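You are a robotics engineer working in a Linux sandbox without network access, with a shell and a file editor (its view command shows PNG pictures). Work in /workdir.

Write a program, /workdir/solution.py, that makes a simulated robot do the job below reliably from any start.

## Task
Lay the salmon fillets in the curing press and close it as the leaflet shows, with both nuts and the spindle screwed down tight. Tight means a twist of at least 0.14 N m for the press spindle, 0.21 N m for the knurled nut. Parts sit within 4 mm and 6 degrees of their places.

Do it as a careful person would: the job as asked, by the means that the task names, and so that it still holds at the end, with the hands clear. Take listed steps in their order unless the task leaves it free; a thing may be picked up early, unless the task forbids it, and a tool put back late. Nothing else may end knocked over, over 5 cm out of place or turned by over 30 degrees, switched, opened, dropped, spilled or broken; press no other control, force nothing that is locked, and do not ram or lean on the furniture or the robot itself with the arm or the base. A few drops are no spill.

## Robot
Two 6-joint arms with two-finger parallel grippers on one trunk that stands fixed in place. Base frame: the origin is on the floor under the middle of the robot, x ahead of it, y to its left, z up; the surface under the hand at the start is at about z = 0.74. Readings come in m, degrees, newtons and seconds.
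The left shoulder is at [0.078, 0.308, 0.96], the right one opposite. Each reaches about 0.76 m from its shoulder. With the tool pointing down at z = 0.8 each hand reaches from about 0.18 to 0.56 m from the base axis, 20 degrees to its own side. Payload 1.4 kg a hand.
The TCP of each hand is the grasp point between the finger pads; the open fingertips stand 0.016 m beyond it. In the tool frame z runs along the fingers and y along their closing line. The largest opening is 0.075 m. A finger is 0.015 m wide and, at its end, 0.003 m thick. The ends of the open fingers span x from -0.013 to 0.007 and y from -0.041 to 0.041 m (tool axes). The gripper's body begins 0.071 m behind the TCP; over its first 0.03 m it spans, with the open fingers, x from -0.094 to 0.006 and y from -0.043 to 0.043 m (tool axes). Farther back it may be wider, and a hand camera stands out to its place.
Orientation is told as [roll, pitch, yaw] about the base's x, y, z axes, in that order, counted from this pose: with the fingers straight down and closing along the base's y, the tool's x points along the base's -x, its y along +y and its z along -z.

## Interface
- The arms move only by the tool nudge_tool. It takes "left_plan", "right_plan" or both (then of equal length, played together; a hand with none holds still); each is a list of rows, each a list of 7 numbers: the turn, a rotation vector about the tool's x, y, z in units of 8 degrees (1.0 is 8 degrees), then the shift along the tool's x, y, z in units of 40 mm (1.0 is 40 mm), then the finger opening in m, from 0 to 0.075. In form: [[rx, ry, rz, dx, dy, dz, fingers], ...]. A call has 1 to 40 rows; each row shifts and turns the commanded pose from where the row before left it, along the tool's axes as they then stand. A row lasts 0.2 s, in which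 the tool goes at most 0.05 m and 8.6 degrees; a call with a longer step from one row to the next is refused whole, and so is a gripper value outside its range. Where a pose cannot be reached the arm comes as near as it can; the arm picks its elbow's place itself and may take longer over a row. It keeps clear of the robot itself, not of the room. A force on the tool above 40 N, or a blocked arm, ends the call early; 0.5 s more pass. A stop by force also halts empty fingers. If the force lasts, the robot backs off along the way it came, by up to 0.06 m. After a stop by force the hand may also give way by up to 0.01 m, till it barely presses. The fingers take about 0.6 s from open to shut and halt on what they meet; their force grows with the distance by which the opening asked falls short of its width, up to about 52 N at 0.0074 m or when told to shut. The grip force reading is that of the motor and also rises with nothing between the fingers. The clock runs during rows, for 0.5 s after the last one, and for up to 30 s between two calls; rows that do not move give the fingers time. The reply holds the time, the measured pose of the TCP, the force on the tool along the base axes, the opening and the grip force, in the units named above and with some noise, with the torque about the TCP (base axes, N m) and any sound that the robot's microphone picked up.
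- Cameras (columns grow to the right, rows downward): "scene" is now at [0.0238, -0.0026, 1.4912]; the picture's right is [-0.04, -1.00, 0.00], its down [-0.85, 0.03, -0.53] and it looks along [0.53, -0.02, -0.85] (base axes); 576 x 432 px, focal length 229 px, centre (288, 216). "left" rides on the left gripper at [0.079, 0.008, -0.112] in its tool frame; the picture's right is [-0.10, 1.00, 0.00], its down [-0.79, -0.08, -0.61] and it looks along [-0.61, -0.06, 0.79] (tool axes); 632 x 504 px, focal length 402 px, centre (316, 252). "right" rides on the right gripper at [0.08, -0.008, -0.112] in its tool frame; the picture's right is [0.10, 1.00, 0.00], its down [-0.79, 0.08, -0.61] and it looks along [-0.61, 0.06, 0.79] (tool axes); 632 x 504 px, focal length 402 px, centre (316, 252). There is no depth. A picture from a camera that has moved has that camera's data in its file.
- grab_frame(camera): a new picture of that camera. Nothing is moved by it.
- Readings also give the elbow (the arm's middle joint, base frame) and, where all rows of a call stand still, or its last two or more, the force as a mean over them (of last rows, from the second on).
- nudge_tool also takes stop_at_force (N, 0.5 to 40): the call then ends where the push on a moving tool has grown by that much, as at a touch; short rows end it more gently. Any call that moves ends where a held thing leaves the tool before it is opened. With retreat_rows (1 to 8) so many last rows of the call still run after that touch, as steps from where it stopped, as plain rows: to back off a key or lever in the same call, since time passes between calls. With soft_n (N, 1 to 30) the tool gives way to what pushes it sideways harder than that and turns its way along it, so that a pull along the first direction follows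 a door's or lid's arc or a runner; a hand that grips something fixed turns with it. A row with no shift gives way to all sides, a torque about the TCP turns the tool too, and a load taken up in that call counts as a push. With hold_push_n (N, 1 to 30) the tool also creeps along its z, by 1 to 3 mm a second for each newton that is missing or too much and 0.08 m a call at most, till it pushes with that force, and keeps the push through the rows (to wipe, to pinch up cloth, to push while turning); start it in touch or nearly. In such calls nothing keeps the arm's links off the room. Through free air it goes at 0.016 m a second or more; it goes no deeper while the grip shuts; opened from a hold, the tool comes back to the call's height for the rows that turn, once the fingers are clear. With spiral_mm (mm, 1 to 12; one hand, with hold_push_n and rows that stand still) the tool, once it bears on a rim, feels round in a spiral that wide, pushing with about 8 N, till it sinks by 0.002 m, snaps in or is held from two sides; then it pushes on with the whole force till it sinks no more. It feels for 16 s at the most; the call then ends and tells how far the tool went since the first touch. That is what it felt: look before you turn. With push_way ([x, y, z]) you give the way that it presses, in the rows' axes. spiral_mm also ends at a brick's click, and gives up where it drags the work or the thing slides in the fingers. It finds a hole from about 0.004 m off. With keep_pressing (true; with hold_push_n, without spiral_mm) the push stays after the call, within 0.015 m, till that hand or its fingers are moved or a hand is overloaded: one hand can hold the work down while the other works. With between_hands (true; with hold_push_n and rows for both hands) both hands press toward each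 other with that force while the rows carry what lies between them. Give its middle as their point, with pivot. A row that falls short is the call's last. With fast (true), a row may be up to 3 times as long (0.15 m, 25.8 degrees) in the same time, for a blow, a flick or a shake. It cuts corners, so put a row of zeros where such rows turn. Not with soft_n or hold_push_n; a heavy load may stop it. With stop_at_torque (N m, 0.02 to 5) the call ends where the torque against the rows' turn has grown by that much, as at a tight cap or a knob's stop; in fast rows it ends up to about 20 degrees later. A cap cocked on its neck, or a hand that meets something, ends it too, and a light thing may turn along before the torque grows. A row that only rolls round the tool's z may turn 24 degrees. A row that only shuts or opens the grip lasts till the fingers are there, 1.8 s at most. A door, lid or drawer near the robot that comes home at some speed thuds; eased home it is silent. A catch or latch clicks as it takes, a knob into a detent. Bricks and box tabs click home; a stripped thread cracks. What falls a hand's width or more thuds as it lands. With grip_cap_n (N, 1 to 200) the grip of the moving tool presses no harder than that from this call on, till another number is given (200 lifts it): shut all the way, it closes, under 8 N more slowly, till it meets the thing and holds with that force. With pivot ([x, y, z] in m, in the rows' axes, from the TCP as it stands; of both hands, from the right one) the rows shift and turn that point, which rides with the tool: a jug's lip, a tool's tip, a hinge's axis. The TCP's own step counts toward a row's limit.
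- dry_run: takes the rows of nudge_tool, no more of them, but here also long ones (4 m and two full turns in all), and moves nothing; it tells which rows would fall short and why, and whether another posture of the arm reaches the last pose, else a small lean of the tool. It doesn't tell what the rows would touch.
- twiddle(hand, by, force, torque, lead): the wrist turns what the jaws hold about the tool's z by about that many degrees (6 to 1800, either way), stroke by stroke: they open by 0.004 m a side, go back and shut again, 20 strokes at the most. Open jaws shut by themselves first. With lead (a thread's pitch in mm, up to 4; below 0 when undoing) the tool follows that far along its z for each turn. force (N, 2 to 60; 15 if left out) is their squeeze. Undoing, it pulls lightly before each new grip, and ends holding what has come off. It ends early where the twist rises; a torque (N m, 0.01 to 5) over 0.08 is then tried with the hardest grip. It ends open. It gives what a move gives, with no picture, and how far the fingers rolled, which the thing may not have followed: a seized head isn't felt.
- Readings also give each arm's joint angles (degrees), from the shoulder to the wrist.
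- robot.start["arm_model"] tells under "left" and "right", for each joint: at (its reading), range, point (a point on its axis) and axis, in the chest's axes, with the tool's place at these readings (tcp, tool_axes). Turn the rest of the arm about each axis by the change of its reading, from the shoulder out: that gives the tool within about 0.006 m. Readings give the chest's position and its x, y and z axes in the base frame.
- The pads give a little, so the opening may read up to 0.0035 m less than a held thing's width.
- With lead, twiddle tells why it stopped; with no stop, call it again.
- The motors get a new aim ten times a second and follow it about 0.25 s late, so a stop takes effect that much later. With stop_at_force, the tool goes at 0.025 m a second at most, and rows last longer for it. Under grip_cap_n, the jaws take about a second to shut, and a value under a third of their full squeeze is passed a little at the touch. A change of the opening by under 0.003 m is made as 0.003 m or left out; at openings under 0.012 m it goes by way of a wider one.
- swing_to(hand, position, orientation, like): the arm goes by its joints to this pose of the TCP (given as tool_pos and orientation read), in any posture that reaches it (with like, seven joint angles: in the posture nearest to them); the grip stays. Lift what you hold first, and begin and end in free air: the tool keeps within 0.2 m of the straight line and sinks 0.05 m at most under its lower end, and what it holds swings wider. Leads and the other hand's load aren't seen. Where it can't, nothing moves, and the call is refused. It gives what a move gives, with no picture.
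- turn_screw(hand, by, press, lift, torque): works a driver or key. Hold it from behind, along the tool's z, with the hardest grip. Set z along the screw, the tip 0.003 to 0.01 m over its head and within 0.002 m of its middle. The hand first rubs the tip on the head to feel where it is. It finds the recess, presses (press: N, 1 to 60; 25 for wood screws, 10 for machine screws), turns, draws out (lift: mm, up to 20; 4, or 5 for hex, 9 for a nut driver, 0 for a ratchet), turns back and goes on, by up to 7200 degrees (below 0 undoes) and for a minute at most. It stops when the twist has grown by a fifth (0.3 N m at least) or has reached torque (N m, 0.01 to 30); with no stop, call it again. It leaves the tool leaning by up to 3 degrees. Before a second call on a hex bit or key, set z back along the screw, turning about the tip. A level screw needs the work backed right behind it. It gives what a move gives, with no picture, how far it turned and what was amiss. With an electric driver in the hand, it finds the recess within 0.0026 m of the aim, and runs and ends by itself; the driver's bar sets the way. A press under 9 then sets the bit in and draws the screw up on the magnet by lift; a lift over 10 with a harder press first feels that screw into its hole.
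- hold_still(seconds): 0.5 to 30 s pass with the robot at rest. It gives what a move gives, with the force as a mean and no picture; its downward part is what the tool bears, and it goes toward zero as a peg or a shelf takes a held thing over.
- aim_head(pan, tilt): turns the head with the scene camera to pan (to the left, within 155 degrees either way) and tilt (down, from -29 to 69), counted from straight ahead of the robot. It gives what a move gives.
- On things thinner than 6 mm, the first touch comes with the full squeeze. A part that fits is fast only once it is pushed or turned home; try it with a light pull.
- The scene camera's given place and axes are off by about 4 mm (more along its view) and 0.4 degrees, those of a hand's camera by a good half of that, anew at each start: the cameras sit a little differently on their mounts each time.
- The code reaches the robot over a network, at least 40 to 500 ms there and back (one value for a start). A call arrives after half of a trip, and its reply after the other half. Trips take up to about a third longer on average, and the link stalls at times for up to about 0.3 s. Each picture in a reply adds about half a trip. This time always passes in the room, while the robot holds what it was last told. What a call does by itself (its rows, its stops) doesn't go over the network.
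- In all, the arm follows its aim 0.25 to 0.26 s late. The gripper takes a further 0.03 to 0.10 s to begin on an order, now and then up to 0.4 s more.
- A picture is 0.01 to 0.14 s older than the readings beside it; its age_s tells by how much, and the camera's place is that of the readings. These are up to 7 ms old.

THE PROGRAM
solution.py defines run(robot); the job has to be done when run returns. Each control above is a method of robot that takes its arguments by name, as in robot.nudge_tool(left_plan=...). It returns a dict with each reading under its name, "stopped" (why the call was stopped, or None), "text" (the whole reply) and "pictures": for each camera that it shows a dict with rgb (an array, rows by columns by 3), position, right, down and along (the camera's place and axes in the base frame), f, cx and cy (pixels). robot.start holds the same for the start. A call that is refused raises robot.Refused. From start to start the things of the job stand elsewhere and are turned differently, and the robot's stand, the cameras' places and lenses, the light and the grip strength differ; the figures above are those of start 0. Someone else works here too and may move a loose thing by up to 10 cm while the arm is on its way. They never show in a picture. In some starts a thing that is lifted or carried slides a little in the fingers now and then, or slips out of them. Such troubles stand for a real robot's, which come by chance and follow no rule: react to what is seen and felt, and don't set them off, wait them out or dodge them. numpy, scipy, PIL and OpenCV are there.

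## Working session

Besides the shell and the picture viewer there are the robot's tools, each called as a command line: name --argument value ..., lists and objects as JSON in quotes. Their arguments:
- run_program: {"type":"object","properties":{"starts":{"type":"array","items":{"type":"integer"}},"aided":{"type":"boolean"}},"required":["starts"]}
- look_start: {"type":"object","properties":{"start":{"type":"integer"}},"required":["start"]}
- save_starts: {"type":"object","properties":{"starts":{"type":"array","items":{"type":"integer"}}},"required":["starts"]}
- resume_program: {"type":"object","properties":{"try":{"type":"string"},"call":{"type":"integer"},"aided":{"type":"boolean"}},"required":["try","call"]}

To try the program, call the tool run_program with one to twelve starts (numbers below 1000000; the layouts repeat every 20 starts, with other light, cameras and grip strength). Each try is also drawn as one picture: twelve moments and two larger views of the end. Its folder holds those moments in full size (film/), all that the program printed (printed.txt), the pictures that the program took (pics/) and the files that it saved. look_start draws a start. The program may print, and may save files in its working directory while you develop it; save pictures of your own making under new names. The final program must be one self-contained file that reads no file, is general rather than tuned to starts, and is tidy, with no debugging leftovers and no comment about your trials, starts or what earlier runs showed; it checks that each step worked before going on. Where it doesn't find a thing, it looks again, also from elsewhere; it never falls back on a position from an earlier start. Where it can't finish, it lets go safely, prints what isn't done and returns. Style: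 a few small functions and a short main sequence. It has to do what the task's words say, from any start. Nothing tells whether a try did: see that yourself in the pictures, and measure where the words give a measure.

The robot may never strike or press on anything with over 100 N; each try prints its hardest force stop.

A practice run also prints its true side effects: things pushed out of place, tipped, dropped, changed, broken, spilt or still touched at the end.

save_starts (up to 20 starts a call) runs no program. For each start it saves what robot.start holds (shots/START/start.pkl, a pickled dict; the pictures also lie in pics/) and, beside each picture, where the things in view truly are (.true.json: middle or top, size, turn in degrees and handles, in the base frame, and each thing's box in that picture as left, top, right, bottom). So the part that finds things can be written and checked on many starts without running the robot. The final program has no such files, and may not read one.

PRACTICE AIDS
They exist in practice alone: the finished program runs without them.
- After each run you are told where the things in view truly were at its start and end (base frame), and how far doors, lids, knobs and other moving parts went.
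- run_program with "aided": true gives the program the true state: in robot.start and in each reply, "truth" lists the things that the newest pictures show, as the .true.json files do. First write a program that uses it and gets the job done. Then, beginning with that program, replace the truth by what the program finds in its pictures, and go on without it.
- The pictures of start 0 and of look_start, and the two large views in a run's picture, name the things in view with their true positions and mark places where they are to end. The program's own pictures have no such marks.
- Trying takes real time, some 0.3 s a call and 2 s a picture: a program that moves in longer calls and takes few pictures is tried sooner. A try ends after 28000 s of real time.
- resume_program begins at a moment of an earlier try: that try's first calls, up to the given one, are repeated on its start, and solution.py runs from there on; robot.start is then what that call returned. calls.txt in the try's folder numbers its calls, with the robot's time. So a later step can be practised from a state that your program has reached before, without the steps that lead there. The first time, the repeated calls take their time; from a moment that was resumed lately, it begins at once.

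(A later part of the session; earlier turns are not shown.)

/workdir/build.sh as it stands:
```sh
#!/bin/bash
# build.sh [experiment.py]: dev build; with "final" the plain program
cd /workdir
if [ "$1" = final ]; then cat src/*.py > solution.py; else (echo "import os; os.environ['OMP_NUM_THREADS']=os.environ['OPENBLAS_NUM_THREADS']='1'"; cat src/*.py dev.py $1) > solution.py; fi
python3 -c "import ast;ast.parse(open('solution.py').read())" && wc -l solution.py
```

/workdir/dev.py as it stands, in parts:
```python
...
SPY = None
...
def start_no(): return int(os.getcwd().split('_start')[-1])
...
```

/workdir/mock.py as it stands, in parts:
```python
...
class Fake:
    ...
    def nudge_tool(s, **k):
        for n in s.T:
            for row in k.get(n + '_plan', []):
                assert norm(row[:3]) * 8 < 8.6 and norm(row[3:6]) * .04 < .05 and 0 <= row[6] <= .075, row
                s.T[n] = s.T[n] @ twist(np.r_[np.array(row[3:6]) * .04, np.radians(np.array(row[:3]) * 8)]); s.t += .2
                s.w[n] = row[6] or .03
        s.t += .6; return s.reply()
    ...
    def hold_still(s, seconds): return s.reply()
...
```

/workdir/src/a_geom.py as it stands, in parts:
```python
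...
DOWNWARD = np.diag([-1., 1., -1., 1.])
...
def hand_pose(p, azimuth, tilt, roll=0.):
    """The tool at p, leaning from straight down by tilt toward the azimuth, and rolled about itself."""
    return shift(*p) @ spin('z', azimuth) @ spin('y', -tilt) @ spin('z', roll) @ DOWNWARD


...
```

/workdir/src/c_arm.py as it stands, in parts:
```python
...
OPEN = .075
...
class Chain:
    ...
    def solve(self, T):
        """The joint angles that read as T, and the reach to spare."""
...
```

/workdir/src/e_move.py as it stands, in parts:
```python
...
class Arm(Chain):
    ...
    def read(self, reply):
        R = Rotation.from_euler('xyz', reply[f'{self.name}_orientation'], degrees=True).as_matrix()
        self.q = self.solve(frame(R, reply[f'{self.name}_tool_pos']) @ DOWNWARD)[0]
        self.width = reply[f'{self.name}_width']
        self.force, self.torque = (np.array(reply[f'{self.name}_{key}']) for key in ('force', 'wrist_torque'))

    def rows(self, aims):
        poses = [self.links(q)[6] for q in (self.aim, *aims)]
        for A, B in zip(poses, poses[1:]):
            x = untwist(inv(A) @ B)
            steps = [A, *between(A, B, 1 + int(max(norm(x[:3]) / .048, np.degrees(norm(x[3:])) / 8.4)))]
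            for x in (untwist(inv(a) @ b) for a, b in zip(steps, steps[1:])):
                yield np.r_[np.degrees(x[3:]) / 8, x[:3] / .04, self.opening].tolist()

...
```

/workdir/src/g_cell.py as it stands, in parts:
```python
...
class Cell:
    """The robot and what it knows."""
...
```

```bash
cd /workdir && sed -n 222,236p runs/022_start3/calls.txt | cut -c1-400; grep -A1 -E "^(22[6-9]|23[0-3]) " runs/022_start3/calls_full.txt | cut -c1-900; tail -15 runs/022_start3/log.txt | cut -c1-200; ls -la --time-style=full-iso runs/022_start3/d00* | head -3;  ls -la --time-style=full-iso runs/022_start3/log.txt runs/022_start8/log.txt
```

```text
222 460.1 s nudge_tool
223 461.9 s nudge_tool
224 464.4 s nudge_tool
225 464.7 s grab_frame
226 467.0 s nudge_tool
227 468.8 s nudge_tool
228 470.5 s nudge_tool
229 472.2 s nudge_tool
230 474.0 s nudge_tool
231 475.7 s nudge_tool
232 477.5 s nudge_tool
233 479.2 s nudge_tool
234 481.0 s nudge_tool
235 483.3 s nudge_tool
236 483.5 s grab_frame
226 nudge_tool {'left_plan': 5} 
    time: 467.0 | left_tool_pos: [0.4971, 0.0936, 0.7845] | left_orientation: [5.5, -52.2, 6.2] | left_force: [0.1, 0.6, 1.1] | left_mean force: [-0.61, 1.35, 0.59] | left_wrist_torque: [0.0, -0.04, -0.06] | left_width: 0.0548 | left_grasp_force: 0.1 | left_joint angles: [34.8, 39.9, 0.0, 111.3, -12.2, 126.0, 29.8] | left_elbow: [0.2159, 0.1921, 1.1621] | right_tool_pos: [0.2222, -0.4645, 1.0315] | right_orientation: [0.6, -7.0, -47.3] | right_force: [1.5, -1.0, 1.0] | right_mean force: [2.07, -2.15, 1.96] | right_wrist_torque: [-0.05, 0.02, -0.03] | right_width: 0.0747 | right_grasp_force: 0.1 | right_joint angles: [-45.9, -4.6, 0.0, 96.5, 81.2, 89.6, 1.3] | right_elbow: [0.0592, -0.2991, 1.2231] | left joints allow a turn about the tool's z of: [150.0, -90.0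] | chest position: [-0.0001, 0.0001, 0.96] | chest axes: [[1.0, 0.0, 0.0], [0.0, 1.0, 0.0], [0.0, 0.0, 1.0]] | head pan, tilt: [0
227 nudge_tool {'left_plan': 5} 
    time: 468.8 | left_tool_pos: [0.4965, 0.0934, 0.7841] | left_orientation: [5.6, -52.2, 6.0] | left_force: [2.2, -0.5, 0.8] | left_mean force: [1.61, -0.95, 1.38] | left_wrist_torque: [0.04, 0.01, -0.07] | left_width: 0.0548 | left_grasp_force: 0.1 | left_joint angles: [34.9, 39.9, 0.0, 111.4, -12.2, 126.1, 29.8] | left_elbow: [0.2149, 0.1919, 1.1619] | right_tool_pos: [0.2222, -0.4645, 1.0315] | right_orientation: [0.6, -7.0, -47.3] | right_force: [2.7, -2.6, 1.8] | right_mean force: [1.91, -2.33, 1.89] | right_wrist_torque: [-0.09, -0.02, -0.06] | right_width: 0.0747 | right_grasp_force: 0.1 | right_joint angles: [-45.9, -4.6, 0.0, 96.5, 81.2, 89.6, 1.3] | right_elbow: [0.0592, -0.2991, 1.2231] | left joints allow a turn about the tool's z of: [150.0, -90.0] | chest position: [-0.0001, 0.0001, 0.96] | chest axes: [[1.0, 0.0, 0.0], [0.0, 1.0, 0.0], [0.0, 0.0, 1.0]] | head pan, tilt: 
228 nudge_tool {'left_plan': 5} 
    time: 470.5 | left_tool_pos: [0.4967, 0.0936, 0.784] | left_orientation: [5.5, -52.3, 6.1] | left_force: [2.3, -2.3, 0.2] | left_mean force: [2.64, -1.82, 1.09] | left_wrist_torque: [0.07, 0.03, 0.01] | left_width: 0.0548 | left_grasp_force: 0.0 | left_joint angles: [34.9, 39.9, 0.0, 111.5, -12.6, 126.1, 29.8] | left_elbow: [0.2149, 0.192, 1.1629] | right_tool_pos: [0.2222, -0.4645, 1.0315] | right_orientation: [0.6, -7.0, -47.3] | right_force: [2.6, -2.3, 1.0] | right_mean force: [2.34, -2.29, 1.58] | right_wrist_torque: [-0.07, -0.02, -0.05] | right_width: 0.0747 | right_grasp_force: 0.0 | right_joint angles: [-45.9, -4.6, 0.0, 96.5, 81.2, 89.6, 1.3] | right_elbow: [0.0592, -0.2991, 1.2231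] | left joints allow a turn about the tool's z of: [150.0, -90.0] | chest position: [-0.0001, 0.0001, 0.96] | chest axes: [[1.0, 0.0, 0.0], [0.0, 1.0, 0.0], [0.0, 0.0, 1.0]] | head pan, tilt: [0.
229 nudge_tool {'left_plan': 5} 
    time: 472.2 | left_tool_pos: [0.4966, 0.0932, 0.784] | left_orientation: [5.5, -52.3, 6.1] | left_force: [0.7, 0.1, 0.2] | left_mean force: [0.76, 0.09, 1.5] | left_wrist_torque: [0.02, 0.0, -0.06] | left_width: 0.0548 | left_grasp_force: 0.2 | left_joint angles: [34.9, 39.9, 0.0, 111.5, -12.6, 126.1, 29.8] | left_elbow: [0.2151, 0.1921, 1.1619] | right_tool_pos: [0.2222, -0.4645, 1.0315] | right_orientation: [0.6, -7.0, -47.3] | right_force: [1.8, -2.3, 0.6] | right_mean force: [2.11, -1.87, 1.85] | right_wrist_torque: [-0.06, -0.03, -0.03] | right_width: 0.0747 | right_grasp_force: 0.0 | right_joint angles: [-45.9, -4.6, 0.0, 96.5, 81.2, 89.6, 1.3] | right_elbow: [0.0592, -0.2991, 1.2231] | left joints allow a turn about the tool's z of: [150.0, -90.0] | chest position: [-0.0001, 0.0001, 0.96] | chest axes: [[1.0, 0.0, 0.0], [0.0, 1.0, 0.0], [0.0, 0.0, 1.0]] | head pan, tilt: [0.1,
230 nudge_tool {'left_plan': 5} 
    time: 474.0 | left_tool_pos: [0.4962, 0.0933, 0.7841] | left_orientation: [5.4, -52.5, 6.2] | left_force: [2.6, -2.0, 0.2] | left_mean force: [2.99, -1.95, 0.76] | left_wrist_torque: [0.08, 0.01, 0.0] | left_width: 0.0548 | left_grasp_force: 0.0 | left_joint angles: [35.0, 39.9, 0.0, 111.8, -12.9, 126.2, 29.8] | left_elbow: [0.2151, 0.1919, 1.1629] | right_tool_pos: [0.2222, -0.4645, 1.0315] | right_orientation: [0.6, -7.0, -47.3] | right_force: [2.5, -2.3, 1.1] | right_mean force: [1.93, -2.24, 1.74] | right_wrist_torque: [-0.06, 0.03, -0.07] | right_width: 0.0747 | right_grasp_force: 0.0 | right_joint angles: [-45.9, -4.6,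 0.0, 96.5, 81.2, 89.6, 1.3] | right_elbow: [0.0592, -0.2991, 1.2231] | left joints allow a turn about the tool's z of: [150.0, -90.0] | chest position: [-0.0001, 0.0001, 0.96] | chest axes: [[1.0, 0.0, 0.0], [0.0, 1.0, 0.0], [0.0, 0.0, 1.0]] | head pan, tilt: [0.
231 nudge_tool {'left_plan': 5} 
    time: 475.7 | left_tool_pos: [0.4956, 0.0932, 0.7838] | left_orientation: [5.7, -52.5, 6.0] | left_force: [-1.4, 3.0, 1.2] | left_mean force: [-1.08, 2.1, 1.73] | left_wrist_torque: [0.01, -0.09, -0.03] | left_width: 0.0548 | left_grasp_force: 0.1 | left_joint angles: [35.0, 39.9, 0.0, 111.7, -12.8, 126.3, 29.8] | left_elbow: [0.2149, 0.191, 1.162] | right_tool_pos: [0.2222, -0.4645, 1.0315] | right_orientation: [0.6, -7.0, -47.3] | right_force: [1.6, -2.3, 1.9] | right_mean force: [2.36, -2.07, 1.64] | right_wrist_torque: [-0.05, -0.05, -0.03] | right_width: 0.0747 | right_grasp_force: 0.0 | right_joint angles: [-45.9, -4.6, 0.0, 96.5, 81.2, 89.6, 1.3] | right_elbow: [0.0592, -0.2991, 1.2231] | left joints allow a turn about the tool's z of: [150.0, -90.0] | chest position: [-0.0001, 0.0001, 0.96] | chest axes: [[1.0, 0.0, 0.0], [0.0, 1.0, 0.0], [0.0, 0.0, 1.0]] | head pan, tilt: [0
232 nudge_tool {'left_plan': 5} 
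    time: 477.5 | left_tool_pos: [0.4962, 0.094, 0.7841] | left_orientation: [5.7, -52.5, 6.1] | left_force: [-1.7, 2.6, 1.7] | left_mean force: [-2.23, 1.76, 1.41] | left_wrist_torque: [-0.01, -0.08, -0.02] | left_width: 0.0548 | left_grasp_force: 0.1 | left_joint angles: [35.0, 39.9, 0.0, 111.7, -12.8, 126.3, 29.8] | left_elbow: [0.2149, 0.191, 1.162] | right_tool_pos: [0.2222, -0.4645, 1.0315] | right_orientation: [0.6, -7.0, -47.3] | right_force: [2.5, -1.0, 2.6] | right_mean force: [2.03, -2.81, 1.65] | right_wrist_torque: [-0.05, -0.04, -0.04] | right_width: 0.0747 | right_grasp_force: 0.1 | right_joint angles: [-45.9, -4.6, 0.0, 96.5, 81.2, 89.6, 1.3] | right_elbow: [0.0592, -0.2991, 1.2231] | left joints allow a turn about the tool's z of: [150.0, -90.0] | chest position: [-0.0001, 0.0001, 0.96] | chest axes: [[1.0, 0.0, 0.0], [0.0, 1.0, 0.0], [0.0, 0.0, 1.0]] | head pan, tilt: [
233 nudge_tool {'left_plan': 5} 
    time: 479.2 | left_tool_pos: [0.4953, 0.093, 0.7842] | left_orientation: [5.7, -52.4, 5.9] | left_force: [0.6, 1.1, 1.2] | left_mean force: [-0.14, 1.24, 1.62] | left_wrist_torque: [-0.02, -0.04, -0.03] | left_width: 0.0544 | left_grasp_force: 0.1 | left_joint angles: [35.1, 39.9, 0.0, 111.6, -12.7, 126.3, 29.8] | left_elbow: [0.2149, 0.191, 1.162] | right_tool_pos: [0.2222, -0.4645, 1.0315] | right_orientation: [0.6, -7.0, -47.3] | right_force: [2.2, -1.4, 1.3] | right_mean force: [2.4, -2.42, 1.97] | right_wrist_torque: [-0.07, 0.01, -0.07] | right_width: 0.0747 | right_grasp_force: 0.1 | right_joint angles: [-45.9, -4.6, 0.0, 96.5, 81.2, 89.6, 1.3] | right_elbow: [0.0592, -0.2991, 1.2231] | left joints allow a turn about the tool's z of: [150.0, -90.0] | chest position: [-0.0001, 0.0001, 0.96] | chest axes: [[1.0, 0.0, 0.0], [0.0, 1.0, 0.0], [0.0,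 0.0, 1.0]] | head pan, tilt: [0.1
[787 1492.0] Traceback (most recent call last):
  File "solution.py", line 1846, in run
    try: experiment(SPY)
         ~~~~~~~~~~^^^^^
  File "solution.py", line 1886, in experiment
    if start_no() in (3, 4, 7): return steps(cell, range(6))
                                       ~~~~~^^^^^^^^^^^^^^^^
  File "solution.py", line 1816, in steps
    was = task.thing; install(cell, task)
                      ~~~~~~~^^^^^^^^^^^^
  File "solution.py", line 1712, in install
    raise Trouble(f'the {task.kind.name} is not in its place')
<run_path>.Trouble: the juniper sachet is not in its place

[787 1492.0] END cpu 162
-rw-r--r-- 1 agent agent 330729 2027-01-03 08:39:51.566961140 +0000 runs/022_start3/d0011.jpg
-rw-r--r-- 1 agent agent 339881 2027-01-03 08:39:55.106137718 +0000 runs/022_start3/d0013.jpg
-rw-r--r-- 1 agent agent 302109 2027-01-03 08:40:00.370137940 +0000 runs/022_start3/d0015.jpg
-rw-r--r-- 1 agent agent 30515 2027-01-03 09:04:48.079273398 +0000 runs/022_start3/log.txt
-rw-r--r-- 1 agent agent 49141 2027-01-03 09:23:23.069215831 +0000 runs/022_start8/log.txt
```

```bash
cd /workdir && sed -n 11,200p runs/022_start10/log.txt | cut -c1-190
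```

```text
[ 32   70.9] SNAP survey
[ 32   70.9] view r beam dist 0.28 az -148 el 42 2s
[ 34   76.2] look r 0.2s w74.9 beam 0.98 err[ 0. -1. -0.] tilt 0/0 | low:
[ 34   76.2] TAKE beam [602.1  34.8 740. ] left  cost 4.0 tilt 50 swing 0 open 51 at [50. -0. 11.]
[ 37   87.8] look l 0.3s w51.0 beam 0.96 err[ 0. -1. -0.] tilt 0/0 | low:
[ 42   96.6] trim [ 6.4  2.4 12.8]9.5 -> [ 1.6 -1.1 -0.1]2.1 5 calls
[ 44   99.1] look l 0.3s w51.0 beam 0.82 err[ 0. -1. -0.] tilt 0/0 | low:
[ 48  106.2] trim [-0.8 -0.2 -3.5]2.0 -> [ 0.4 -0.8 -0.1]1.0 4 calls
[ 51  109.7] look l 0.3s w37.7 beam 0.87 err[2. 0. 1.] tilt 1/1 inhand [-20.1  -0.6  55.7] | low:
[ 55  115.8] look l 0.2s w37.7 beam 0.87 err[-0. -1. -0.] tilt 1/1 inhand [-20.1  -0.7  55.7] off [ 2.3 -3.9 50.6] turn 0.7 lean 0.8 | low:
[ 55  115.8] view r beam dist 0.28 az -130 el 31 2s
[ 57  123.0] look l 0.2s w37.7 beam 0.87 err[-0. -1. -0.] tilt 1/1 inhand [-20.1  -0.8  55.7] off [ 2.5 -3.9 50.6] turn 0.7 lean 0.8 | low:
[ 58  123.0] look r 0.2s w74.9 beam 0.96 err[-0. -1.  0.] tilt 1/1 inhand [-20.   -0.8  55.7] off [ 2.8 -4.  50.9] turn 0.7 lean 0.9 | low:
[ 59  125.5] trim [-3.8 -3.1  0.1]6.3 -> [ 0.1  0.7 -0.6]1.2 1 calls
[ 60  125.5] look l 0.2s w37.7 beam 0.88 err[ 0. -0.  1.] tilt 1/1 inhand [-20.1  -0.8  55.7] off [-0.4 -0.2 51.3] turn 0.3 lean 0.7 | low:
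[ 61  125.5] look r 0.2s w74.9 beam 0.99 err[ 0. -0.  0.] tilt 1/1 inhand [-20.   -0.8  55.8] off [-0.4 -0.2 51.2] turn 0.2 lean 0.8 | low:
[ 63  128.1] look l 0.3s w37.7 beam 0.87 err[ 0. -1. -0.] tilt 2/2 inhand [-20.1  -0.8  55.7] off [-0.3  1.  44.4] turn 0.2 lean 2.1 | low:
[ 64  128.1] look r 0.2s w74.9 beam 0.99 err[ 0. -1. -0.] tilt 2/2 inhand [-20.   -0.8  55.7] off [-0.1  0.9 44.5] turn 0.2 lean 2.1 | low:
[ 72  142.3] trim [0.9 0.1 0. ]1.3 -> [ 0.8 -0.1 -0.9]1.6 8 calls
[ 73  145.1] creep [  0.   0. -10.] went [  1.3  -0.4 -12.2] F [ 7.1  0.1 -0.5] -> [-6.3  0.2 -2.5]
[ 74  145.1] look l 0.2s w37.7 beam 0.84 err[-0. -1.  0.] tilt 3/3 inhand [-20.1  -0.7  55.8] off [-1.1 -0.6 33.9] turn -0.3 lean 2.9 | low:
[ 75  145.1] look r 0.2s w74.9 beam 0.99 err[-0.  0.  0.] tilt 3/3 inhand [-20.   -0.8  55.7] off [-0.5 -0.7 34.2] turn -0.4 lean 2.9 | low:
[ 77  147.6] look l 0.3s w37.7 beam 0.86 err[-0. -1.  3.] tilt 2/2 inhand [-20.1  -0.8  55.8] off [-1.4 -0.6 35.4] turn 0.1 lean 2.1 | low: lemon0.3
[ 78  147.6] look r 0.2s w74.9 beam 0.99 err[-1. -0.  1.] tilt 2/2 inhand [-19.8  -1.   55.8] off [-0.8 -0.1 34. ] turn -0.1 lean 1.8 | low:
[ 81  153.3] trim [-0.1  1.   1.5]1.6 -> [-0.4 -0.2 -0.1]0.9 3 calls
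[ 82  156.2] creep [  0.   0. -10.] went [-1.6 -2.3 -9. ] F [ 5.5 -1.  -1.4] -> [-1.   1.4  0.5]
[ 83  156.2] look l 0.2s w37.7 beam 0.83 err[-0. -0. -1.] tilt 2/2 inhand [-20.   -0.9  55.8] off [-1.2  0.5 27.3] turn 0.4 lean 1.7 | low:
[ 84  156.2] look r 0.2s w74.9 beam 0.97 err[-0.  0. -0.] tilt 2/2 inhand [-20.   -0.9  55.7] off [-0.6  0.4 27.7] turn 0.3 lean 1.7 | low:
[ 89  164.1] look r 0.2s w74.9 beam 0.96 err[ 0.  0. -0.] tilt 0/0 off [ 0.1 -0.2 -0.4] turn 0.4 lean 0.2 | low:
[ 90  168.7] view l beam dist 0.28 az 114 el 22 2s
[ 92  173.4] look l 0.2s w74.6 beam 0.97 err[-0. -0.  0.] tilt 0/0 off [-0.   0.  -0.1] turn 0.4 lean 0.2 | low:
[ 92  173.4] SEATED beam [-0.   0.  -0.1] turn 0.4 lean 0.2
[ 93  174.9] SNAP 6 press beam
[ 93  174.9] SEATED beam [-0.   0.  -0.1] turn 0.4 lean 0.2
[ 93  174.9] view l collar dist 0.22 az 143 el 48 2s
[ 96  181.0] look l 0.3s w74.6 collar 0.99 err[ 1. -1.  0.] tilt 0/0 | low:
[ 96  181.0] TAKE collar [605.2 260.1 740. ] left  cost 2.0 tilt 30 swing 0 open 41 at [0.  0.  5.2]
[100  187.6] look l 0.2s w40.6 collar 0.92 err[ 1. -1.  0.] tilt 0/0 | low:
[102  190.4] look l 0.2s w40.6 collar 0.88 err[ 1. -1.  0.] tilt 0/0 | low:
[107  199.1] trim [ 0.4  0.6 -1.5]1.1 -> [-0.9 -0.8 -0.8]1.4 5 calls
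[110  202.6] look l 0.3s w26.0 collar 0.91 err[ 2. -1. -1.] tilt 1/3 inhand [ 4.6 -0.1 19.4] | low:
[113  208.1] look l 0.3s w26.0 collar 0.98 err[-1. -0. -1.] tilt 1/1 inhand [ 4.4 -0.1 19.8] off [ 0.4 -1.2 33.8] turn -0.0 lean 0.8 | low:
[113  208.1] view r collar dist 0.34 az -141 el 30 1s
[115  212.7] look l 0.2s w26.0 collar 0.96 err[ 0. -1. -0.] tilt 1/1 inhand [ 4.2 -0.2 20. ] off [ 0.4 -1.3 34. ] turn -0.1 lean 0.9 | low:
[116  212.7] look r 0.2s w74.9 collar 0.95 err[-0. -1.  0.] tilt 0/1 inhand [ 4.7 -0.1 19.3] off [ 1.  -0.8 34.8] turn -0.0 lean 0.5 | low:
[120  220.0] trim [-0.7 -1.  -3.8]2.4 -> [ 0.3 -1.4  2.2]1.9 4 calls
[122  222.2] look l 0.2s w26.0 collar 0.96 err[-1. -0.  0.] tilt 0/1 inhand [ 4.7 -0.1 19.3] off [-0.7 -2.1 19.4] turn 0.1 lean 0.2 | low:
[123  222.2] look r 0.2s w74.9 collar 0.94 err[-1. -0.  0.] tilt 0/1 inhand [ 4.8 -0.1 19.1] off [-0.5 -1.9 19.5] turn 0.1 lean 0.2 | low:
[124  224.6] trim [-2.   0.4  0.5]2.1 -> [-0.2 -0.3  0.6]0.5 1 calls
[125  227.4] creep [  0.   0. -10.] went [ 1.9 -1.4 -5. ] F [ 3.6 -3.1 -0.1] -> [-0.5  1.   3.9]
[126  227.4] look l 0.2s w26.0 collar 0.95 err[-0. -0.  1.] tilt 0/1 inhand [ 4.8 -0.1 19.2] off [-0.7 -3.3 15.9] turn 0.2 lean 0.1 | low:
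[127  227.4] look r 0.2s w74.9 collar 0.88 err[-0. -0.  1.] tilt 0/1 inhand [ 4.8 -0.1 19.1] off [-0.6 -3.3 16.1] turn 0.2 lean 0.1 | low:
[129  230.0] look l 0.2s w26.0 collar 0.93 err[-0.  0.  1.] tilt 0/1 inhand [ 4.8 -0.1 19.1] off [ 0.7 -0.4 19.1] turn 0.1 lean 0.2 | low:
[130  230.0] look r 0.2s w74.9 collar 1.00 err[-0.  0.  1.] tilt 0/1 inhand [ 4.8 -0.1 19.1] off [ 0.8 -0.4 19.2] turn 0.1 lean 0.2 | low:
[138  243.9] trim [-0.3 -0.8  0.8]1.0 -> [-1.1  1.9 -2.8]2.6 8 calls
[139  243.9] look l 0.2s w26.0 collar 0.95 err[-0. -1.  1.] tilt 0/1 inhand [ 4.8 -0.1 19.1] off [-2.  -1.3 23.3] turn 0.1 lean 0.2 | low:
[140  243.9] look r 0.2s w74.9 collar 1.00 err[-0. -1.  1.] tilt 0/1 inhand [ 4.8 -0.1 19.1] off [-2.  -1.3 23.3] turn 0.2 lean 0.3 | low:
[148  257.8] trim [-1.5  1.9 -3.3]3.0 -> [-1.8  0.9 -1.4]2.2 8 calls
[149  257.8] look l 0.2s w26.0 collar 0.94 err[-1. -0.  1.] tilt 0/1 inhand [ 4.8 -0.1 19.1] off [-1.5 -0.5 21. ] turn 0.1 lean 0.2 | low:
[150  257.8] look r 0.2s w74.9 collar 1.00 err[-1. -0.  1.] tilt 0/1 inhand [ 4.7 -0.1 19.2] off [-1.6 -0.6 21. ] turn 0.1 lean 0.1 | low:
[158  271.7] trim [-0.7  1.6 -1. ]1.9 -> [ 0.3 -0.3 -1. ]0.8 8 calls
[159  274.6] creep [  0.   0. -10.] went [ 1.7 -1.6 -7.4] F [ 2.6 -1.7  2.7] -> [-7.   5.6 -0.2]
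[160  274.6] look l 0.2s w26.0 collar 0.97 err[-1. -0. -0.] tilt 1/2 inhand [ 4.7 -0.1 19.2] off [-1.7 -1.6 15.3] turn 0.5 lean 0.7 | low:
[161  274.6] look r 0.2s w74.9 collar 1.00 err[-1. -0.  0.] tilt 1/2 inhand [ 4.8 -0.1 19.1] off [-1.6 -1.5 15.4] turn -0.5 lean 0.8 | low:
[163  277.2] look l 0.2s w26.0 collar 0.95 err[-0. -0.  0.] tilt 1/1 inhand [ 4.8 -0.1 19.1] off [-2.5 -2.2 19.4] turn 0.2 lean 0.6 | low:
[164  277.2] look r 0.2s w74.9 collar 1.00 err[-0.  0.  0.] tilt 1/1 inhand [ 4.8 -0.1 19.1] off [-2.5 -2.1 19.5] turn 0.2 lean 0.6 | low:
[168  284.8] trim [-1.3  2.3  0.5]2.8 -> [-0.4  0.1  0.8]0.7 4 calls
[169  284.8] look l 0.2s w26.0 collar 0.97 err[-1.  0.  1.] tilt 1/0 inhand [ 4.7 -0.1 19.2] off [-1.1 -0.2 20. ] turn -0.2 lean 1.1 | low:
[170  284.8] look r 0.2s w74.9 collar 1.00 err[-1.  0.  1.] tilt 1/0 inhand [ 4.7 -0.1 19.2] off [-1.1 -0.2 20.1] turn -0.2 lean 1.2 | low:
[178  298.7] trim [ 0.7  1.1 -0.1]1.4 -> [-0.8 -0.4  0. ]0.9 8 calls
[179  301.6] creep [  0.   0. -10.] went [ 2.1 -3.9 -5.5] F [-7.1  5.9 -1.4] -> [-6.5  5.   1.1]
[180  301.6] look l 0.2s w26.0 collar 0.93 err[-1. -1. -0.] tilt 1/0 inhand [ 4.7 -0.2 19.2] off [-3.2 -5.1 16.2] turn -0.0 lean 1.3 | low:
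[181  301.6] look r 0.2s w74.9 collar 0.89 err[-1. -0. -0.] tilt 1/0 inhand [ 4.8 -0.1 19.1] off [-3.1 -5.  16.3] turn 0.0 lean 1.0 | low: leafle0.5
[183  304.1] look l 0.2s w26.0 collar 0.94 err[-0. -1.  1.] tilt 0/1 inhand [ 4.7 -0.2 19.2] off [ 2.   0.6 21.1] turn 0.2 lean 0.2 | low:
[184  304.1] look r 0.2s w74.9 collar 0.93 err[-1. -1.  1.] tilt 0/1 inhand [ 4.8 -0.1 19.1] off [ 2.2  0.7 21.2] turn 0.2 lean 0.3 | low:
[186  308.1] trim [ 0.3 -1.2 -1.2]1.5 -> [ 0.2 -0.3 -0.8]0.6 2 calls
[187  311.0] creep [  0.   0. -10.] went [ 0.1 -0.3 -8.5] F [-6.1  6.7 -2.1] -> [-3.5  4.2 -0.7]
[188  311.0] look l 0.2s w25.7 collar 0.94 err[-1.  0.  1.] tilt 1/2 inhand [ 4.8 -0.2 19.1] off [ 0.9  0.2 13. ] turn 0.2 lean 1.2 | low:
[189  311.0] look r 0.2s w74.9 collar 1.00 err[-1.  0.  1.] tilt 1/2 inhand [ 4.8 -0.1 19.1] off [ 0.9  0.2 13.1] turn 0.2 lean 1.2 | low:
[191  313.6] look l 0.2s w25.7 collar 0.95 err[-1. -0.  0.] tilt 0/1 inhand [ 4.8 -0.1 19.1] off [-1.5 -0.1 19.5] turn -0.0 lean 0.4 | low:
[192  313.6] look r 0.2s w74.9 collar 1.00 err[-1. -0.  0.] tilt 0/1 inhand [ 4.8 -0.1 19.1] off [-1.5 -0.1 19.6] turn -0.0 lean 0.4 | low:
[200  327.6] trim [-0.7  0.6  0.4]0.9 -> [-0.3 -0.5 -0.1]0.6 8 calls
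[201  330.4] creep [  0.   0. -10.] went [ 0.1 -1.3 -8.5] F [ 6.9 -5.1  0.1] -> [-5.3  4.4 -1.4]
[202  330.4] look l 0.2s w25.7 collar 0.99 err[-1. -1.  1.] tilt 1/2 inhand [ 4.9 -0.1 19.1] off [-0.9 -0.8 13. ] turn -0.0 lean 0.6 | low:
[203  330.4] look r 0.2s w74.9 collar 0.85 err[-1. -0.  1.] tilt 1/2 inhand [ 4.9 -0.1 19. ] off [-0.6 -0.6 13.2] turn -0.0 lean 0.8 | low:
[205  333.0] look l 0.2s w25.7 collar 0.95 err[-1. -1.  1.] tilt 1/2 inhand [ 4.9 -0.1 19. ] off [ 1.1 -0.6 18.4] turn 0.2 lean 0.6 | low:
[206  333.0] look r 0.2s w74.9 collar 1.00 err[-1. -0.  1.] tilt 1/2 inhand [ 5.  -0.1 18.9] off [ 1.3 -0.5 18.5] turn 0.3 lean 0.7 | low:
[214  347.1] trim [-1.9 -1.3  1.5]2.6 -> [-3.1  2.4 -2.4]4.1 8 calls
[215  347.1] look l 0.2s w25.7 collar 0.99 err[-1. -1.  0.] tilt 0/1 inhand [ 5.  -0.1 18.9] off [-3.  -1.7 23.8] turn 0.1 lean 0.4 | low:
[216  347.1] look r 0.2s w74.9 collar 1.00 err[-1. -1.  0.] tilt 0/1 inhand [ 4.9 -0.1 18.9] off [-3.1 -1.8 23.8] turn 0.1 lean 0.4 | low:
[224  361.0] trim [-3.5  3.  -3.8]5.0 -> [-0.2  2.1 -1.2]2.3 8 calls
[225  361.0] look l 0.2s w25.7 collar 0.97 err[-0. -0.  0.] tilt 1/1 inhand [ 4.8 -0.2 19.1] off [-1.7  0.7 21.4] turn 0.0 lean 0.7 | low:
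[226  361.0] look r 0.2s w74.9 collar 0.94 err[-1. -0.  0.] tilt 1/1 inhand [ 4.9 -0.1 18.8] off [-1.5  0.9 21.6] turn -0.0 lean 0.5 | low:
[234  375.0] trim [-0.7  1.6 -1.6]1.9 -> [ 1.5  1.  -1.5]2.0 8 calls
[235  375.0] look l 0.2s w25.5 collar 0.96 err[-1. -0.  0.] tilt 1/1 inhand [ 4.9 -0.1 18.9] off [-0.2  2.7 20.7] turn -0.0 lean 0.5 | low:
[236  375.0] look r 0.2s w74.9 collar 1.00 err[-1. -0.  0.] tilt 1/1 inhand [ 4.9 -0.1 18.9] off [-0.1  2.8 20.8] turn 0.0 lean 0.5 | low:
[244  388.9] trim [ 1.2  0.3 -0.8]1.4 -> [ 0.1  1.4 -0.9]1.5 8 calls
[245  391.8] creep [  0.   0. -10.] went [ 1.9 -0.1 -6.6] F [-5.7  5.1 -2.3] -> [-2.9  2.7  0.8]
[246  391.8] look l 0.2s w25.5 collar 0.94 err[-0. -1.  0.] tilt 1/1 inhand [ 4.8 -0.1 18.9] off [-2.1 -0.5 15.6] turn 0.2 lean 0.9 | low:
[247  391.8] look r 0.2s w74.9 collar 0.93 err[-0. -1.  0.] tilt 1/1 inhand [ 4.8 -0.1 18.9] off [-2.  -0.4 15.7] turn 0.2 lean 0.9 | low:
[249  394.4] look l 0.2s w25.5 collar 0.92 err[-1. -0.  1.] tilt 0/1 inhand [ 4.8 -0.1 18.9] off [-0.2  1.9 20.3] turn 0.0 lean 0.3 | low:
[250  394.4] look r 0.2s w74.9 collar 1.00 err[-1.  0.  1.] tilt 0/1 inhand [ 4.8 -0.1 18.9] off [-0.1  2.  20.4] turn 0.1 lean 0.3 | low:
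[253  400.1] trim [ 2.7  1.6 -0.4]3.2 -> [ 0.5 -0.1 -0.3]0.6 3 calls
[254  400.1] look l 0.3s w25.5 collar 0.94 err[-1. -1.  1.] tilt 1/2 inhand [ 4.8 -0.1 18.9] off [ 1.9 -0.9 19.2] turn 0.4 lean 0.8 | low:
[255  400.1] look r 0.2s w74.9 collar 1.00 err[-1. -1.  1.] tilt 1/2 inhand [ 4.8 -0.1 18.9] off [ 2.  -0.9 19.2] turn 0.4 lean 0.8 | low:
[263  414.1] trim [ 0.1 -0.7  0.8]1.0 -> [-3.1  1.1 -2.7]3.7 8 calls
[264  414.1] look l 0.2s w25.5 collar 0.96 err[-0. -0.  0.] tilt 0/1 inhand [ 4.7 -0.1 19. ] off [-0.7 -4.4 23.8] turn 0.3 lean 0.5 | low:
[265  414.1] look r 0.2s w74.9 collar 1.00 err[-0. -0.  1.] tilt 0/1 inhand [ 4.7 -0.1 18.9] off [-0.7 -4.4 23.9] turn 0.3 lean 0.5 | low:
[271  424.9] trim [-3.6  1.7 -3.9]4.6 -> [-0.5  0.2 -0.5]0.7 6 calls
[272  424.9] look l 0.2s w25.5 collar 0.97 err[-1. -0.  0.] tilt 1/1 inhand [ 4.7 -0.1 19. ] off [ 1.3 -1.8 20.5] turn 0.3 lean 0.6 | low:
[273  424.9] look r 0.2s w74.9 collar 1.00 err[-1. -0.  0.] tilt 1/1 inhand [ 4.8 -0.1 18.9] off [ 1.4 -1.7 20.5] turn 0.2 lean 0.6 | low:
[281  439.0] trim [-0.8 -0.2 -0.6]1.0 -> [-2.6  1.7 -4. ]3.8 8 calls
[282  441.9] creep [  0.   0. -10.] went [-0.2 -2.4 -8.7] F [ 5.3 -4.8  1.4] -> [-6.8  6.6  1.4]
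[283  441.9] look l 0.2s w25.2 collar 0.98 err[-1.  0.  1.] tilt 1/2 inhand [ 4.8 -0.1 18.9] off [-1.5 -4.5 16.2] turn 0.2 lean 0.6 | low:
[284  441.9] look r 0.2s w74.9 collar 1.00 err[-1.  0.  1.] tilt 1/2 inhand [ 4.8 -0.1 18.9] off [-1.5 -4.6 16.3] turn 0.3 lean 0.6 | low:
[286  444.5] look l 0.2s w25.2 collar 0.97 err[-1. -0.  1.] tilt 0/2 inhand [ 4.7 -0.1 18.9] off [-0.5  0.1 17. ] turn 0.1 lean 0.3 | low:
[287  444.5] look r 0.2s w74.9 collar 1.00 err[-1. -0.  1.] tilt 0/2 inhand [ 4.7 -0.1 19. ] off [-0.6  0.  17. ] turn 0.1 lean 0.2 | low:
[295  458.5] trim [ 0.8 -0.7  3. ]1.9 -> [-0.1 -1.3 -1. ]1.6 8 calls
[296  458.5] look l 0.2s w25.2 collar 0.97 err[-1.  0.  1.] tilt 1/1 inhand [ 4.7 -0.1 18.9] off [-1.2  0.2 21.2] turn 0.2 lean 0.6 | low:
[297  458.5] look r 0.2s w74.9 collar 1.00 err[-1. -0.  1.] tilt 1/1 inhand [ 4.5 -0.1 19.1] off [-1.5  0.  21.1] turn 0.1 lean 0.7 | low:
[298  461.0] trim [ 0.7  0.2 -1.1]1.0 -> [0.1 0.3 0. ]0.4 1 calls
[299  463.8] creep [  0.   0. -10.] went [ -1.4   1.  -10.7] F [-6.9  5.9 -2.7] -> [-6.   6.3 -1.3]
[300  463.8] look l 0.2s w25.0 collar 0.97 err[-1. -1.  0.] tilt 1/2 inhand [ 4.5 -0.1 19.1] off [-0.  -0.1 10.4] turn 0.3 lean 0.7 | low:
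[301  463.8] look r 0.2s w74.9 collar 1.00 err[-1. -1.  0.] tilt 1/2 inhand [ 4.6 -0.1 19.1] off [-0.  -0.1 10.4] turn 0.2 lean 0.9 | low:
[306  471.9] look r 0.2s w74.9 collar 0.97 err[-1. -0.  0.] tilt 0/0 off [ 0.3  0.  -0.2] turn 0.2 lean 0.1 | low:
[307  475.8] view l collar dist 0.28 az 139 el 41 3s
[309  480.5] look l 0.3s w74.9 collar 0.96 err[-1. -1.  1.] tilt 0/0 off [0.1 0.3 0. ] turn 0.1 lean 0.2 | low:
[309  480.5] SEATED collar [0.1 0.3 0. ] turn 0.1 lean 0.2
[310  482.1] SNAP 7 collar
[310  482.1] view l collar dist 0.22 az 162 el 66 2s
[312  488.1] look l 0.1s w74.9 collar 0.98 err[ 3. -1. -0.] tilt 0/0 | low:
[312  488.1] TAKE collar [514.  437.1 739.8] left  cost 1.5 tilt 10 swing -0 open 41 at [0.  0.  5.2]
[316  495.1] look l 0.3s w41.1 collar 0.95 err[ 3. -1. -0.] tilt 0/0 | low:
[317  497.1] trim [-1.8  0.1 -1.2]1.9 -> [ 0.  -0.5  1.1]0.8 1 calls
[319  499.6] look l 0.3s w41.1 collar 0.88 err[ 3. -1. -0.] tilt 0/0 | low:
[322  503.5] look l 0.3s w25.2 collar 0.91 err[ 3. -0. -0.] tilt 1/1 inhand [ 1.4 -0.1 19. ] | low:
[325  509.7] look l 0.2s w25.2 collar 0.99 err[ 2.  0. -1.] tilt 1/1 inhand [ 1.3 -0.1 19.2] off [-2.5 -2.  30.4] turn -0.2 lean 0.9 | low:
[325  509.7] view r collar dist 0.34 az -121 el 30 1s
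[327  515.7] look l 0.2s w25.2 collar 0.99 err[ 2. -1. -1.] tilt 1/1 inhand [ 1.1 -0.2 19.3] off [-2.6 -2.  30.3] turn -0.2 lean 1.1 | low:
[328  515.7] look r 0.2s w74.9 collar 0.84 err[ 1. -0. -0.] tilt 1/1 inhand [ 1.7 -0.1 18.5] off [-2.1 -1.5 31.1] turn -0.2 lean 0.6 | low:
[329  518.1] trim [-1.7  2.  -0.1]2.7 -> [ 0.  -1.5 -0.4]1.7 1 calls
[331  520.2] look l 0.3s w25.2 collar 0.95 err[ 2. -1. -1.] tilt 1/1 inhand [ 1.6 -0.1 18.6] off [-1.9 -3.  21.8] turn -0.0 lean 0.8 | low:
[332  520.2] look r 0.2s w74.9 collar 0.90 err[ 1. -1. -0.] tilt 1/1 inhand [ 1.8 -0.1 18.3] off [-1.6 -2.7 22. ] turn 0.0 lean 0.8 | low:
[337  529.3] trim [-2.8  1.5 -2. ]3.3 -> [-0.3 -0.4 -0.5]0.7 5 calls
[338  529.3] look l 0.2s w25.2 collar 0.98 err[ 1.  0. -0.] tilt 0/1 inhand [ 1.8 -0.1 18.4] off [ 0.6 -0.1 20. ] turn 0.1 lean 0.3 | low:
[339  529.3] look r 0.2s w74.9 collar 0.94 err[ 1.  0. -0.] tilt 0/1 inhand [ 1.8 -0.1 18.4] off [ 0.6 -0.2 20. ] turn 0.1 lean 0.5 | low:
[347  543.2] trim [-0.1 -0.6 -0. ]0.6 -> [-2.3  0.6 -2.4]2.8 8 calls
[348  543.2] look l 0.2s w25.0 collar 0.99 err[ 2.  0. -1.] tilt 1/0 inhand [ 1.7 -0.  18.4] off [-0.8 -2.9 22.5] turn 0.2 lean 1.3 | low:
[349  543.2] look r 0.2s w74.9 collar 0.94 err[ 2.  0. -1.] tilt 1/0 inhand [ 1.8 -0.  18.3] off [-0.8 -2.8 22.6] turn 0.2 lean 1.4 | low:
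[357  557.2] trim [-2.9  0.6 -2.6]3.3 -> [ 1.7  0.1 -1. ]1.9 8 calls
[358  557.2] look l 0.3s w25.0 collar 0.97 err[ 0. -0. -1.] tilt 0/1 inhand [ 1.8 -0.1 18.4] off [ 0.9  1.2 20.6] turn 0.3 lean 0.3 | low:
[359  557.2] look r 0.2s w74.9 collar 0.94 err[ 0. -0. -1.] tilt 0/1 inhand [ 1.9 -0.  18.3] off [ 1.   1.2 20.7] turn 0.4 lean 0.3 | low:
[363  564.7] trim [ 1.3 -0.9 -0.7]1.7 -> [-0.4 -0.2 -0.1]0.6 4 calls
[364  567.6] creep [  0.   0. -10.] went [ -1.2   0.6 -11. ] F [-1.3  0.7 -1.9] -> [ 2.3 -0.9  1.9]
[365  567.6] look l 0.2s w25.0 collar 0.97 err[ 2.  0. -1.] tilt 1/2 inhand [ 1.9 -0.1 18.3] off [0.6 0.3 9.7] turn 0.3 lean 1.1 | low:
[366  567.6] look r 0.2s w74.9 collar 0.92 err[ 2.  0. -1.] tilt 1/2 inhand [ 1.9 -0.  18.3] off [0.7 0.3 9.8] turn 0.3 lean 1.1 | low:
[371  574.7] look r 0.2s w74.9 collar 1.00 err[ 1. -1.  0.] tilt 0/0 off [-0.2  0.7 -0.2] turn -0.3 lean 0.1 | low:
[372  579.7] view l collar dist 0.22 az 127 el 41 2s
[374  584.7] look l 0.3s w74.9 collar 0.93 err[ 1. -0.  0.] tilt 0/0 off [-0.1  0.6 -0.2] turn -0.3 lean 0.1 | low:
[374  584.7] SEATED collar [-0.1  0.6 -0.2] turn -0.3 lean 0.1
[375  586.3] SNAP 7 collar
[375  586.3] SEATED collar [-0.1  0.2 -0. ] turn 0.1 lean 1.0
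[375  586.3] SEATED collar [-0.1  0.6 -0.2] turn -0.3 lean 0.1
[376  590.7] view r nut dist 0.22 az -170 el 66 2s
[378  596.8] look r 0.2s w74.9 nut 0.97  | low:
[378  596.8] TAKE nut [324.9 -34.9 740.1] right  cost 0.3 tilt 20 swing -0 open 43 at [ 0.  0. 10.]
[380  600.0] look r 0.2s w42.9 nut 0.99  | low:
[381  602.0] trim [1.7 1.1 0.4]2.1 -> [-0.3  0.9  0.6]1.0 1 calls
[383  604.5] look r 0.2s w42.9 nut 0.98  | low:
[385  608.1] trim [-0.3 -1.1 -1.4]1.4 -> [ 0.3 -0.3 -0.6]0.6 2 calls
[388  611.6] look r 0.2s w27.0 nut 0.97  inhand [ 3.7  0.1 21.3] | low:
[391  615.9] look r 0.2s w27.0 nut 0.97  inhand [ 3.5  0.1 21.5] off [-1.7 -0.8 35.8] turn 0.2 lean 0.3 | low:
[391  615.9] view l nut dist 0.42 az 129 el 30 1s
[393  620.8] look r 0.2s w27.0 nut 0.97  inhand [ 3.4  0.1 21.6] off [-1.8 -0.8 35.7] turn 0.3 lean 0.3 | low:
[394  620.8] look l 0.2s w74.9 nut 1.00  inhand [ 3.2  0.1 22. ] off [-1.6 -1.1 35.4] turn 0.3 lean 0.5 | low:
[396  625.0] trim [-1.2  1.5 -5.4]3.4 -> [-0.7  0.7  1.8]1.5 2 calls
[398  628.1] look r 0.4s w27.0 nut 0.99  inhand [ 3.2  0.1 21.9] off [ 1.7 -2.6  4.4] turn 0.1 lean 0.5 | low:
[399  628.1] look l 0.2s w74.9 nut 1.00  inhand [ 2.9  0.2 22.2] off [ 2.  -3.   4.1] turn 0.1 lean 0.6 | low:
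[407  642.2] trim [-2.8 -2.2 -0.1]3.6 -> [0.2 1.  0.7]1.2 8 calls
[408  642.2] look r 0.2s w27.0 nut 0.95  inhand [ 3.   0.2 22.1] off [0.5 0.4 4. ] turn -0.1 lean 0.6 | low:
[409  642.2] look l 0.2s w74.9 nut 1.00  inhand [ 3.   0.2 22.1] off [0.3 0.5 4. ] turn -0.1 lean 0.5 | low:
[417  656.3] trim [ 0.6 -0.3 -0. ]0.7 -> [1.6 0.9 0.3]2.0 8 calls
[418  656.3] look r 0.2s w27.0 nut 0.99  inhand [ 3.2  0.1 22. ] off [-1.4  1.6  3.4] turn -0.4 lean 0.2 | low:
[419  656.3] look l 0.3s w74.9 nut 1.00  inhand [ 3.1  0.1 22.1] off [-1.3  1.5  3.3] turn -0.4 lean 0.3 | low:
[427  670.4] trim [1.4 1.4 0.7]2.2 -> [ 1.1  1.  -0.2]1.7 8 calls
[428  670.4] look r 0.4s w27.0 nut 0.99  inhand [ 3.5  0.1 22. ] off [-0.8  1.8  4.1] turn -0.1 lean 0.6 | low:
[429  670.4] look l 0.2s w74.9 nut 1.00  inhand [ 3.3  0.1 22.2] off [-0.7  1.5  4. ] turn -0.1 lean 0.5 | low: collar0.4
[436  683.0] trim [ 1.4  0.8 -0. ]1.7 -> [0.6 0.  0.6]0.7 7 calls
[437  685.5]    BASE MOVED nudge_tool (0.478, 0.058, 0.822, -86.0)
[437  685.5] creep [ 0.  0. -8.] went [-0.3  0.2 -5.1] F [6.8 3.8 0.6] -> [-3.9 -3.2 -0.9]
```

```bash
cd /workdir && cat > x9.py <<'E'
DATA = []
def both(cell, offs, tag, centre):
    plans = {}
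    for a in cell.arms:
        aims = [centre[a.name] + o for o in offs]
        plans[a.name + '_plan'] = list(a.rows(aims)); a.aim = aims[-1]
    n = max(map(len, plans.values()))
    for p in plans.values(): p += [[0] * 6 + [OPEN]] * (n - len(p))
    r = SPY.nudge_tool(**plans); note(cell, r, tag, offs, centre)
def note(cell, r, tag, offs, centre):
    for a in cell.arms:
        a.read(r); DATA.append((tag, a.name, r['time'], centre[a.name], np.array(offs), a.q.copy(), np.array(r[a.name + '_joint angles']), a.force, a.torque))
def experiment(robot):
    cell = Cell(robot); rng = np.random.default_rng(start_no()); Z = np.zeros(6)
    for P, (x, y, z, tilt) in enumerate(((.40, .3, 1.0, 0), (.62, .25, 1.0, 45), (.74, .3, 1.0, 58))):
        centre = {}
        for a in cell.arms:
            T = hand_pose((x, y * a.side, z), 0, tilt); centre[a.name] = a.aim = a.solve(T)[0]
            r = robot.swing_to(hand=a.name, position=T[:3, 3].tolist(), orientation=Rotation.from_matrix((T @ DOWNWARD)[:3, :3]).as_euler('xyz', degrees=True).tolist())
        note(cell, r, f'{P} swing', [Z], centre)
        for i in range(3): note(cell, robot.hold_still(seconds=1 + i), f'{P} hold', [Z], centre)
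        for i in range(3): both(cell, [Z] * 2, f'{P} zero', centre)
        S = np.array([.07, .1, .1, .2, .15, .15])
        for k in [*range(1, 11), *range(9, -11, -1), *range(-9, 1)]: both(cell, [S * k] * 3, f'{P} stair', centre)
        for i in range(3): note(cell, robot.hold_still(seconds=1 + i), f'{P} hold', [Z], centre)
        for rep in range(3):
          for hold, A in ((1, 1.5), (2, 1.), (2, 1.5)):
            o = rng.normal(size=6) * S * 8
            both(cell, [o] * 4, f'{P} away', centre)
            both(cell, [S * 6 * A * (-1) ** i * (1 - i / 12) for i in range(12) for _ in range(hold)] + [Z] * 2, f'{P} degauss {hold} {A}', centre)
        o = Z
        for i in range(30):
            o = o * .6 + rng.normal(size=6) * S * 5
            both(cell, [o] * (1, 2, 5)[i % 3], f'{P} random', centre)
            if i % 3 < 2: note(cell, robot.hold_still(seconds=1), f'{P} after', [o], centre)
        pickle.dump(DATA, open('ident.pkl', 'wb'))
E
./build.sh x9.py
```

```text
1884 solution.py
```

run_program --starts '[0,27]'

```text
start 0: the program ran to its end; ended at 401 s after 239 calls; force stops 0; side effects: none; picture: runs/023_start0/film.png
truly, at the start (base frame, m): press base middle [0.483, 0.052, 0.822], turned -92.0 degrees; curing dish middle [0.41, 0.313, 0.758], turned -88.0 degrees; drain rack middle [0.551, 0.307, 0.769], turned -94.0 degrees; salmon fillet middle [0.419, -0.144, 0.761], turned -96.0 degrees; lemon slice middle [0.6, -0.437, 0.745], turned -83.0 degrees; cucumber slice middle [0.79, -0.255, 0.745], turned 90.0 degrees; salmon fillet middle [0.426, -0.273, 0.761], turned -150.0 degrees; lemon slice middle [0.347, -0.438, 0.745], turned 117.0 degrees; cucumber slice middle [0.475, -0.418, 0.745], turned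 26.0 degrees; juniper sachet middle [0.367, 0.023, 0.749], turned -174.0 degrees; press plate middle [0.589, -0.182, 0.753], turned -172.0 degrees; press beam middle [0.637, 0.065, 0.75], turned -92.0 degrees; collar middle [0.554, 0.467, 0.744], turned 6.0 degrees; collar middle [0.649, 0.298, 0.744], turned -110.0 degrees; press spindle middle [0.728, -0.151, 0.756], turned -171.0 degrees; knurled nut middle [0.362, 0.144, 0.748], turned 136.0 degrees
truly, at the end (base frame, m): press base middle [0.483, 0.052, 0.822], turned -92.0 degrees; curing dish middle [0.41, 0.313, 0.758], turned -88.0 degrees; drain rack middle [0.551, 0.307, 0.769], turned -94.0 degrees; salmon fillet middle [0.419, -0.144, 0.761], turned -96.0 degrees; lemon slice middle [0.6, -0.437, 0.745], turned -83.0 degrees; cucumber slice middle [0.79, -0.255, 0.745], turned 90.0 degrees; salmon fillet middle [0.426, -0.273, 0.761], turned -150.0 degrees; lemon slice middle [0.347, -0.438, 0.745], turned 117.0 degrees; cucumber slice middle [0.475, -0.418, 0.745], turned 26.0 degrees; juniper sachet middle [0.367, 0.023, 0.749], turned -174.0 degrees; press plate middle [0.589, -0.182, 0.753], turned -172.0 degrees; thrust cap middle [0.546, -0.3, 0.748], turned -104.0 degrees; press beam middle [0.637, 0.065, 0.75], turned -92.0 degrees; collar middle [0.554, 0.467, 0.744], turned 6.0 degrees; collar middle [0.649, 0.298, 0.744], turned -110.0 degrees; press spindle middle [0.728, -0.151, 0.756], turned -171.0 degrees
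~~~~~~~~~~~~^^
Refused: it found no way there; nothing moved

start 27: the program ran to its end; ended at 471 s after 239 calls; force stops 0; side effects: none; picture: runs/023_start27/film.png
truly, at the start (base frame, m): press base middle [0.462, 0.049, 0.822], turned -92.0 degrees; curing dish middle [0.358, 0.343, 0.758], turned 79.0 degrees; drain rack middle [0.512, 0.314, 0.769], turned -91.0 degrees; salmon fillet middle [0.359, -0.162, 0.761], turned -91.0 degrees; lemon slice middle [0.312, -0.434, 0.745], turned -110.0 degrees; cucumber slice middle [0.356, -0.365, 0.753], turned 101.0 degrees; salmon fillet middle [0.375, -0.295, 0.761], turned -94.0 degrees; lemon slice middle [0.473, -0.377, 0.745], turned 99.0 degrees; cucumber slice middle [0.427, -0.45, 0.745], turned 114.0 degrees; juniper sachet middle [0.338, 0.056, 0.749], turned 18.0 degrees; press plate middle [0.517, -0.221, 0.753], turned -93.0 degrees; thrust cap middle [0.653, -0.135, 0.748], turned 98.0 degrees; press beam middle [0.691, -0.015, 0.75], turned -158.0 degrees; collar middle [0.507, 0.48, 0.744], turned -174.0 degrees; collar middle [0.582, 0.451, 0.744], turned -48.0 degrees; press spindle middle [0.668, -0.251, 0.756], turned -129.0 degrees
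truly, at the end (base frame, m): press base middle [0.462, 0.049, 0.822], turned -92.0 degrees; curing dish middle [0.358, 0.343, 0.758], turned 79.0 degrees; drain rack middle [0.512, 0.314, 0.769], turned -91.0 degrees; salmon fillet middle [0.359, -0.162, 0.761], turned -91.0 degrees; lemon slice middle [0.312, -0.434, 0.745], turned -110.0 degrees; cucumber slice middle [0.356, -0.365, 0.753], turned 101.0 degrees; salmon fillet middle [0.375, -0.295, 0.761], turned -94.0 degrees; lemon slice middle [0.473, -0.377, 0.745], turned 99.0 degrees; cucumber slice middle [0.427, -0.45, 0.745], turned 114.0 degrees; juniper sachet middle [0.338, 0.056, 0.749], turned 18.0 degrees; press plate middle [0.517, -0.221, 0.753], turned -93.0 degrees; thrust cap middle [0.653, -0.135, 0.748], turned 98.0 degrees; press beam middle [0.691, -0.015, 0.75], turned -158.0 degrees; collar middle [0.507, 0.48, 0.744], turned -174.0 degrees; collar middle [0.582, 0.451, 0.744], turned -48.0 degrees; press spindle middle [0.668, -0.251, 0.756], turned -129.0 degrees
~~~~~~~~~~~~^^
Refused: it found no way there; nothing moved
```

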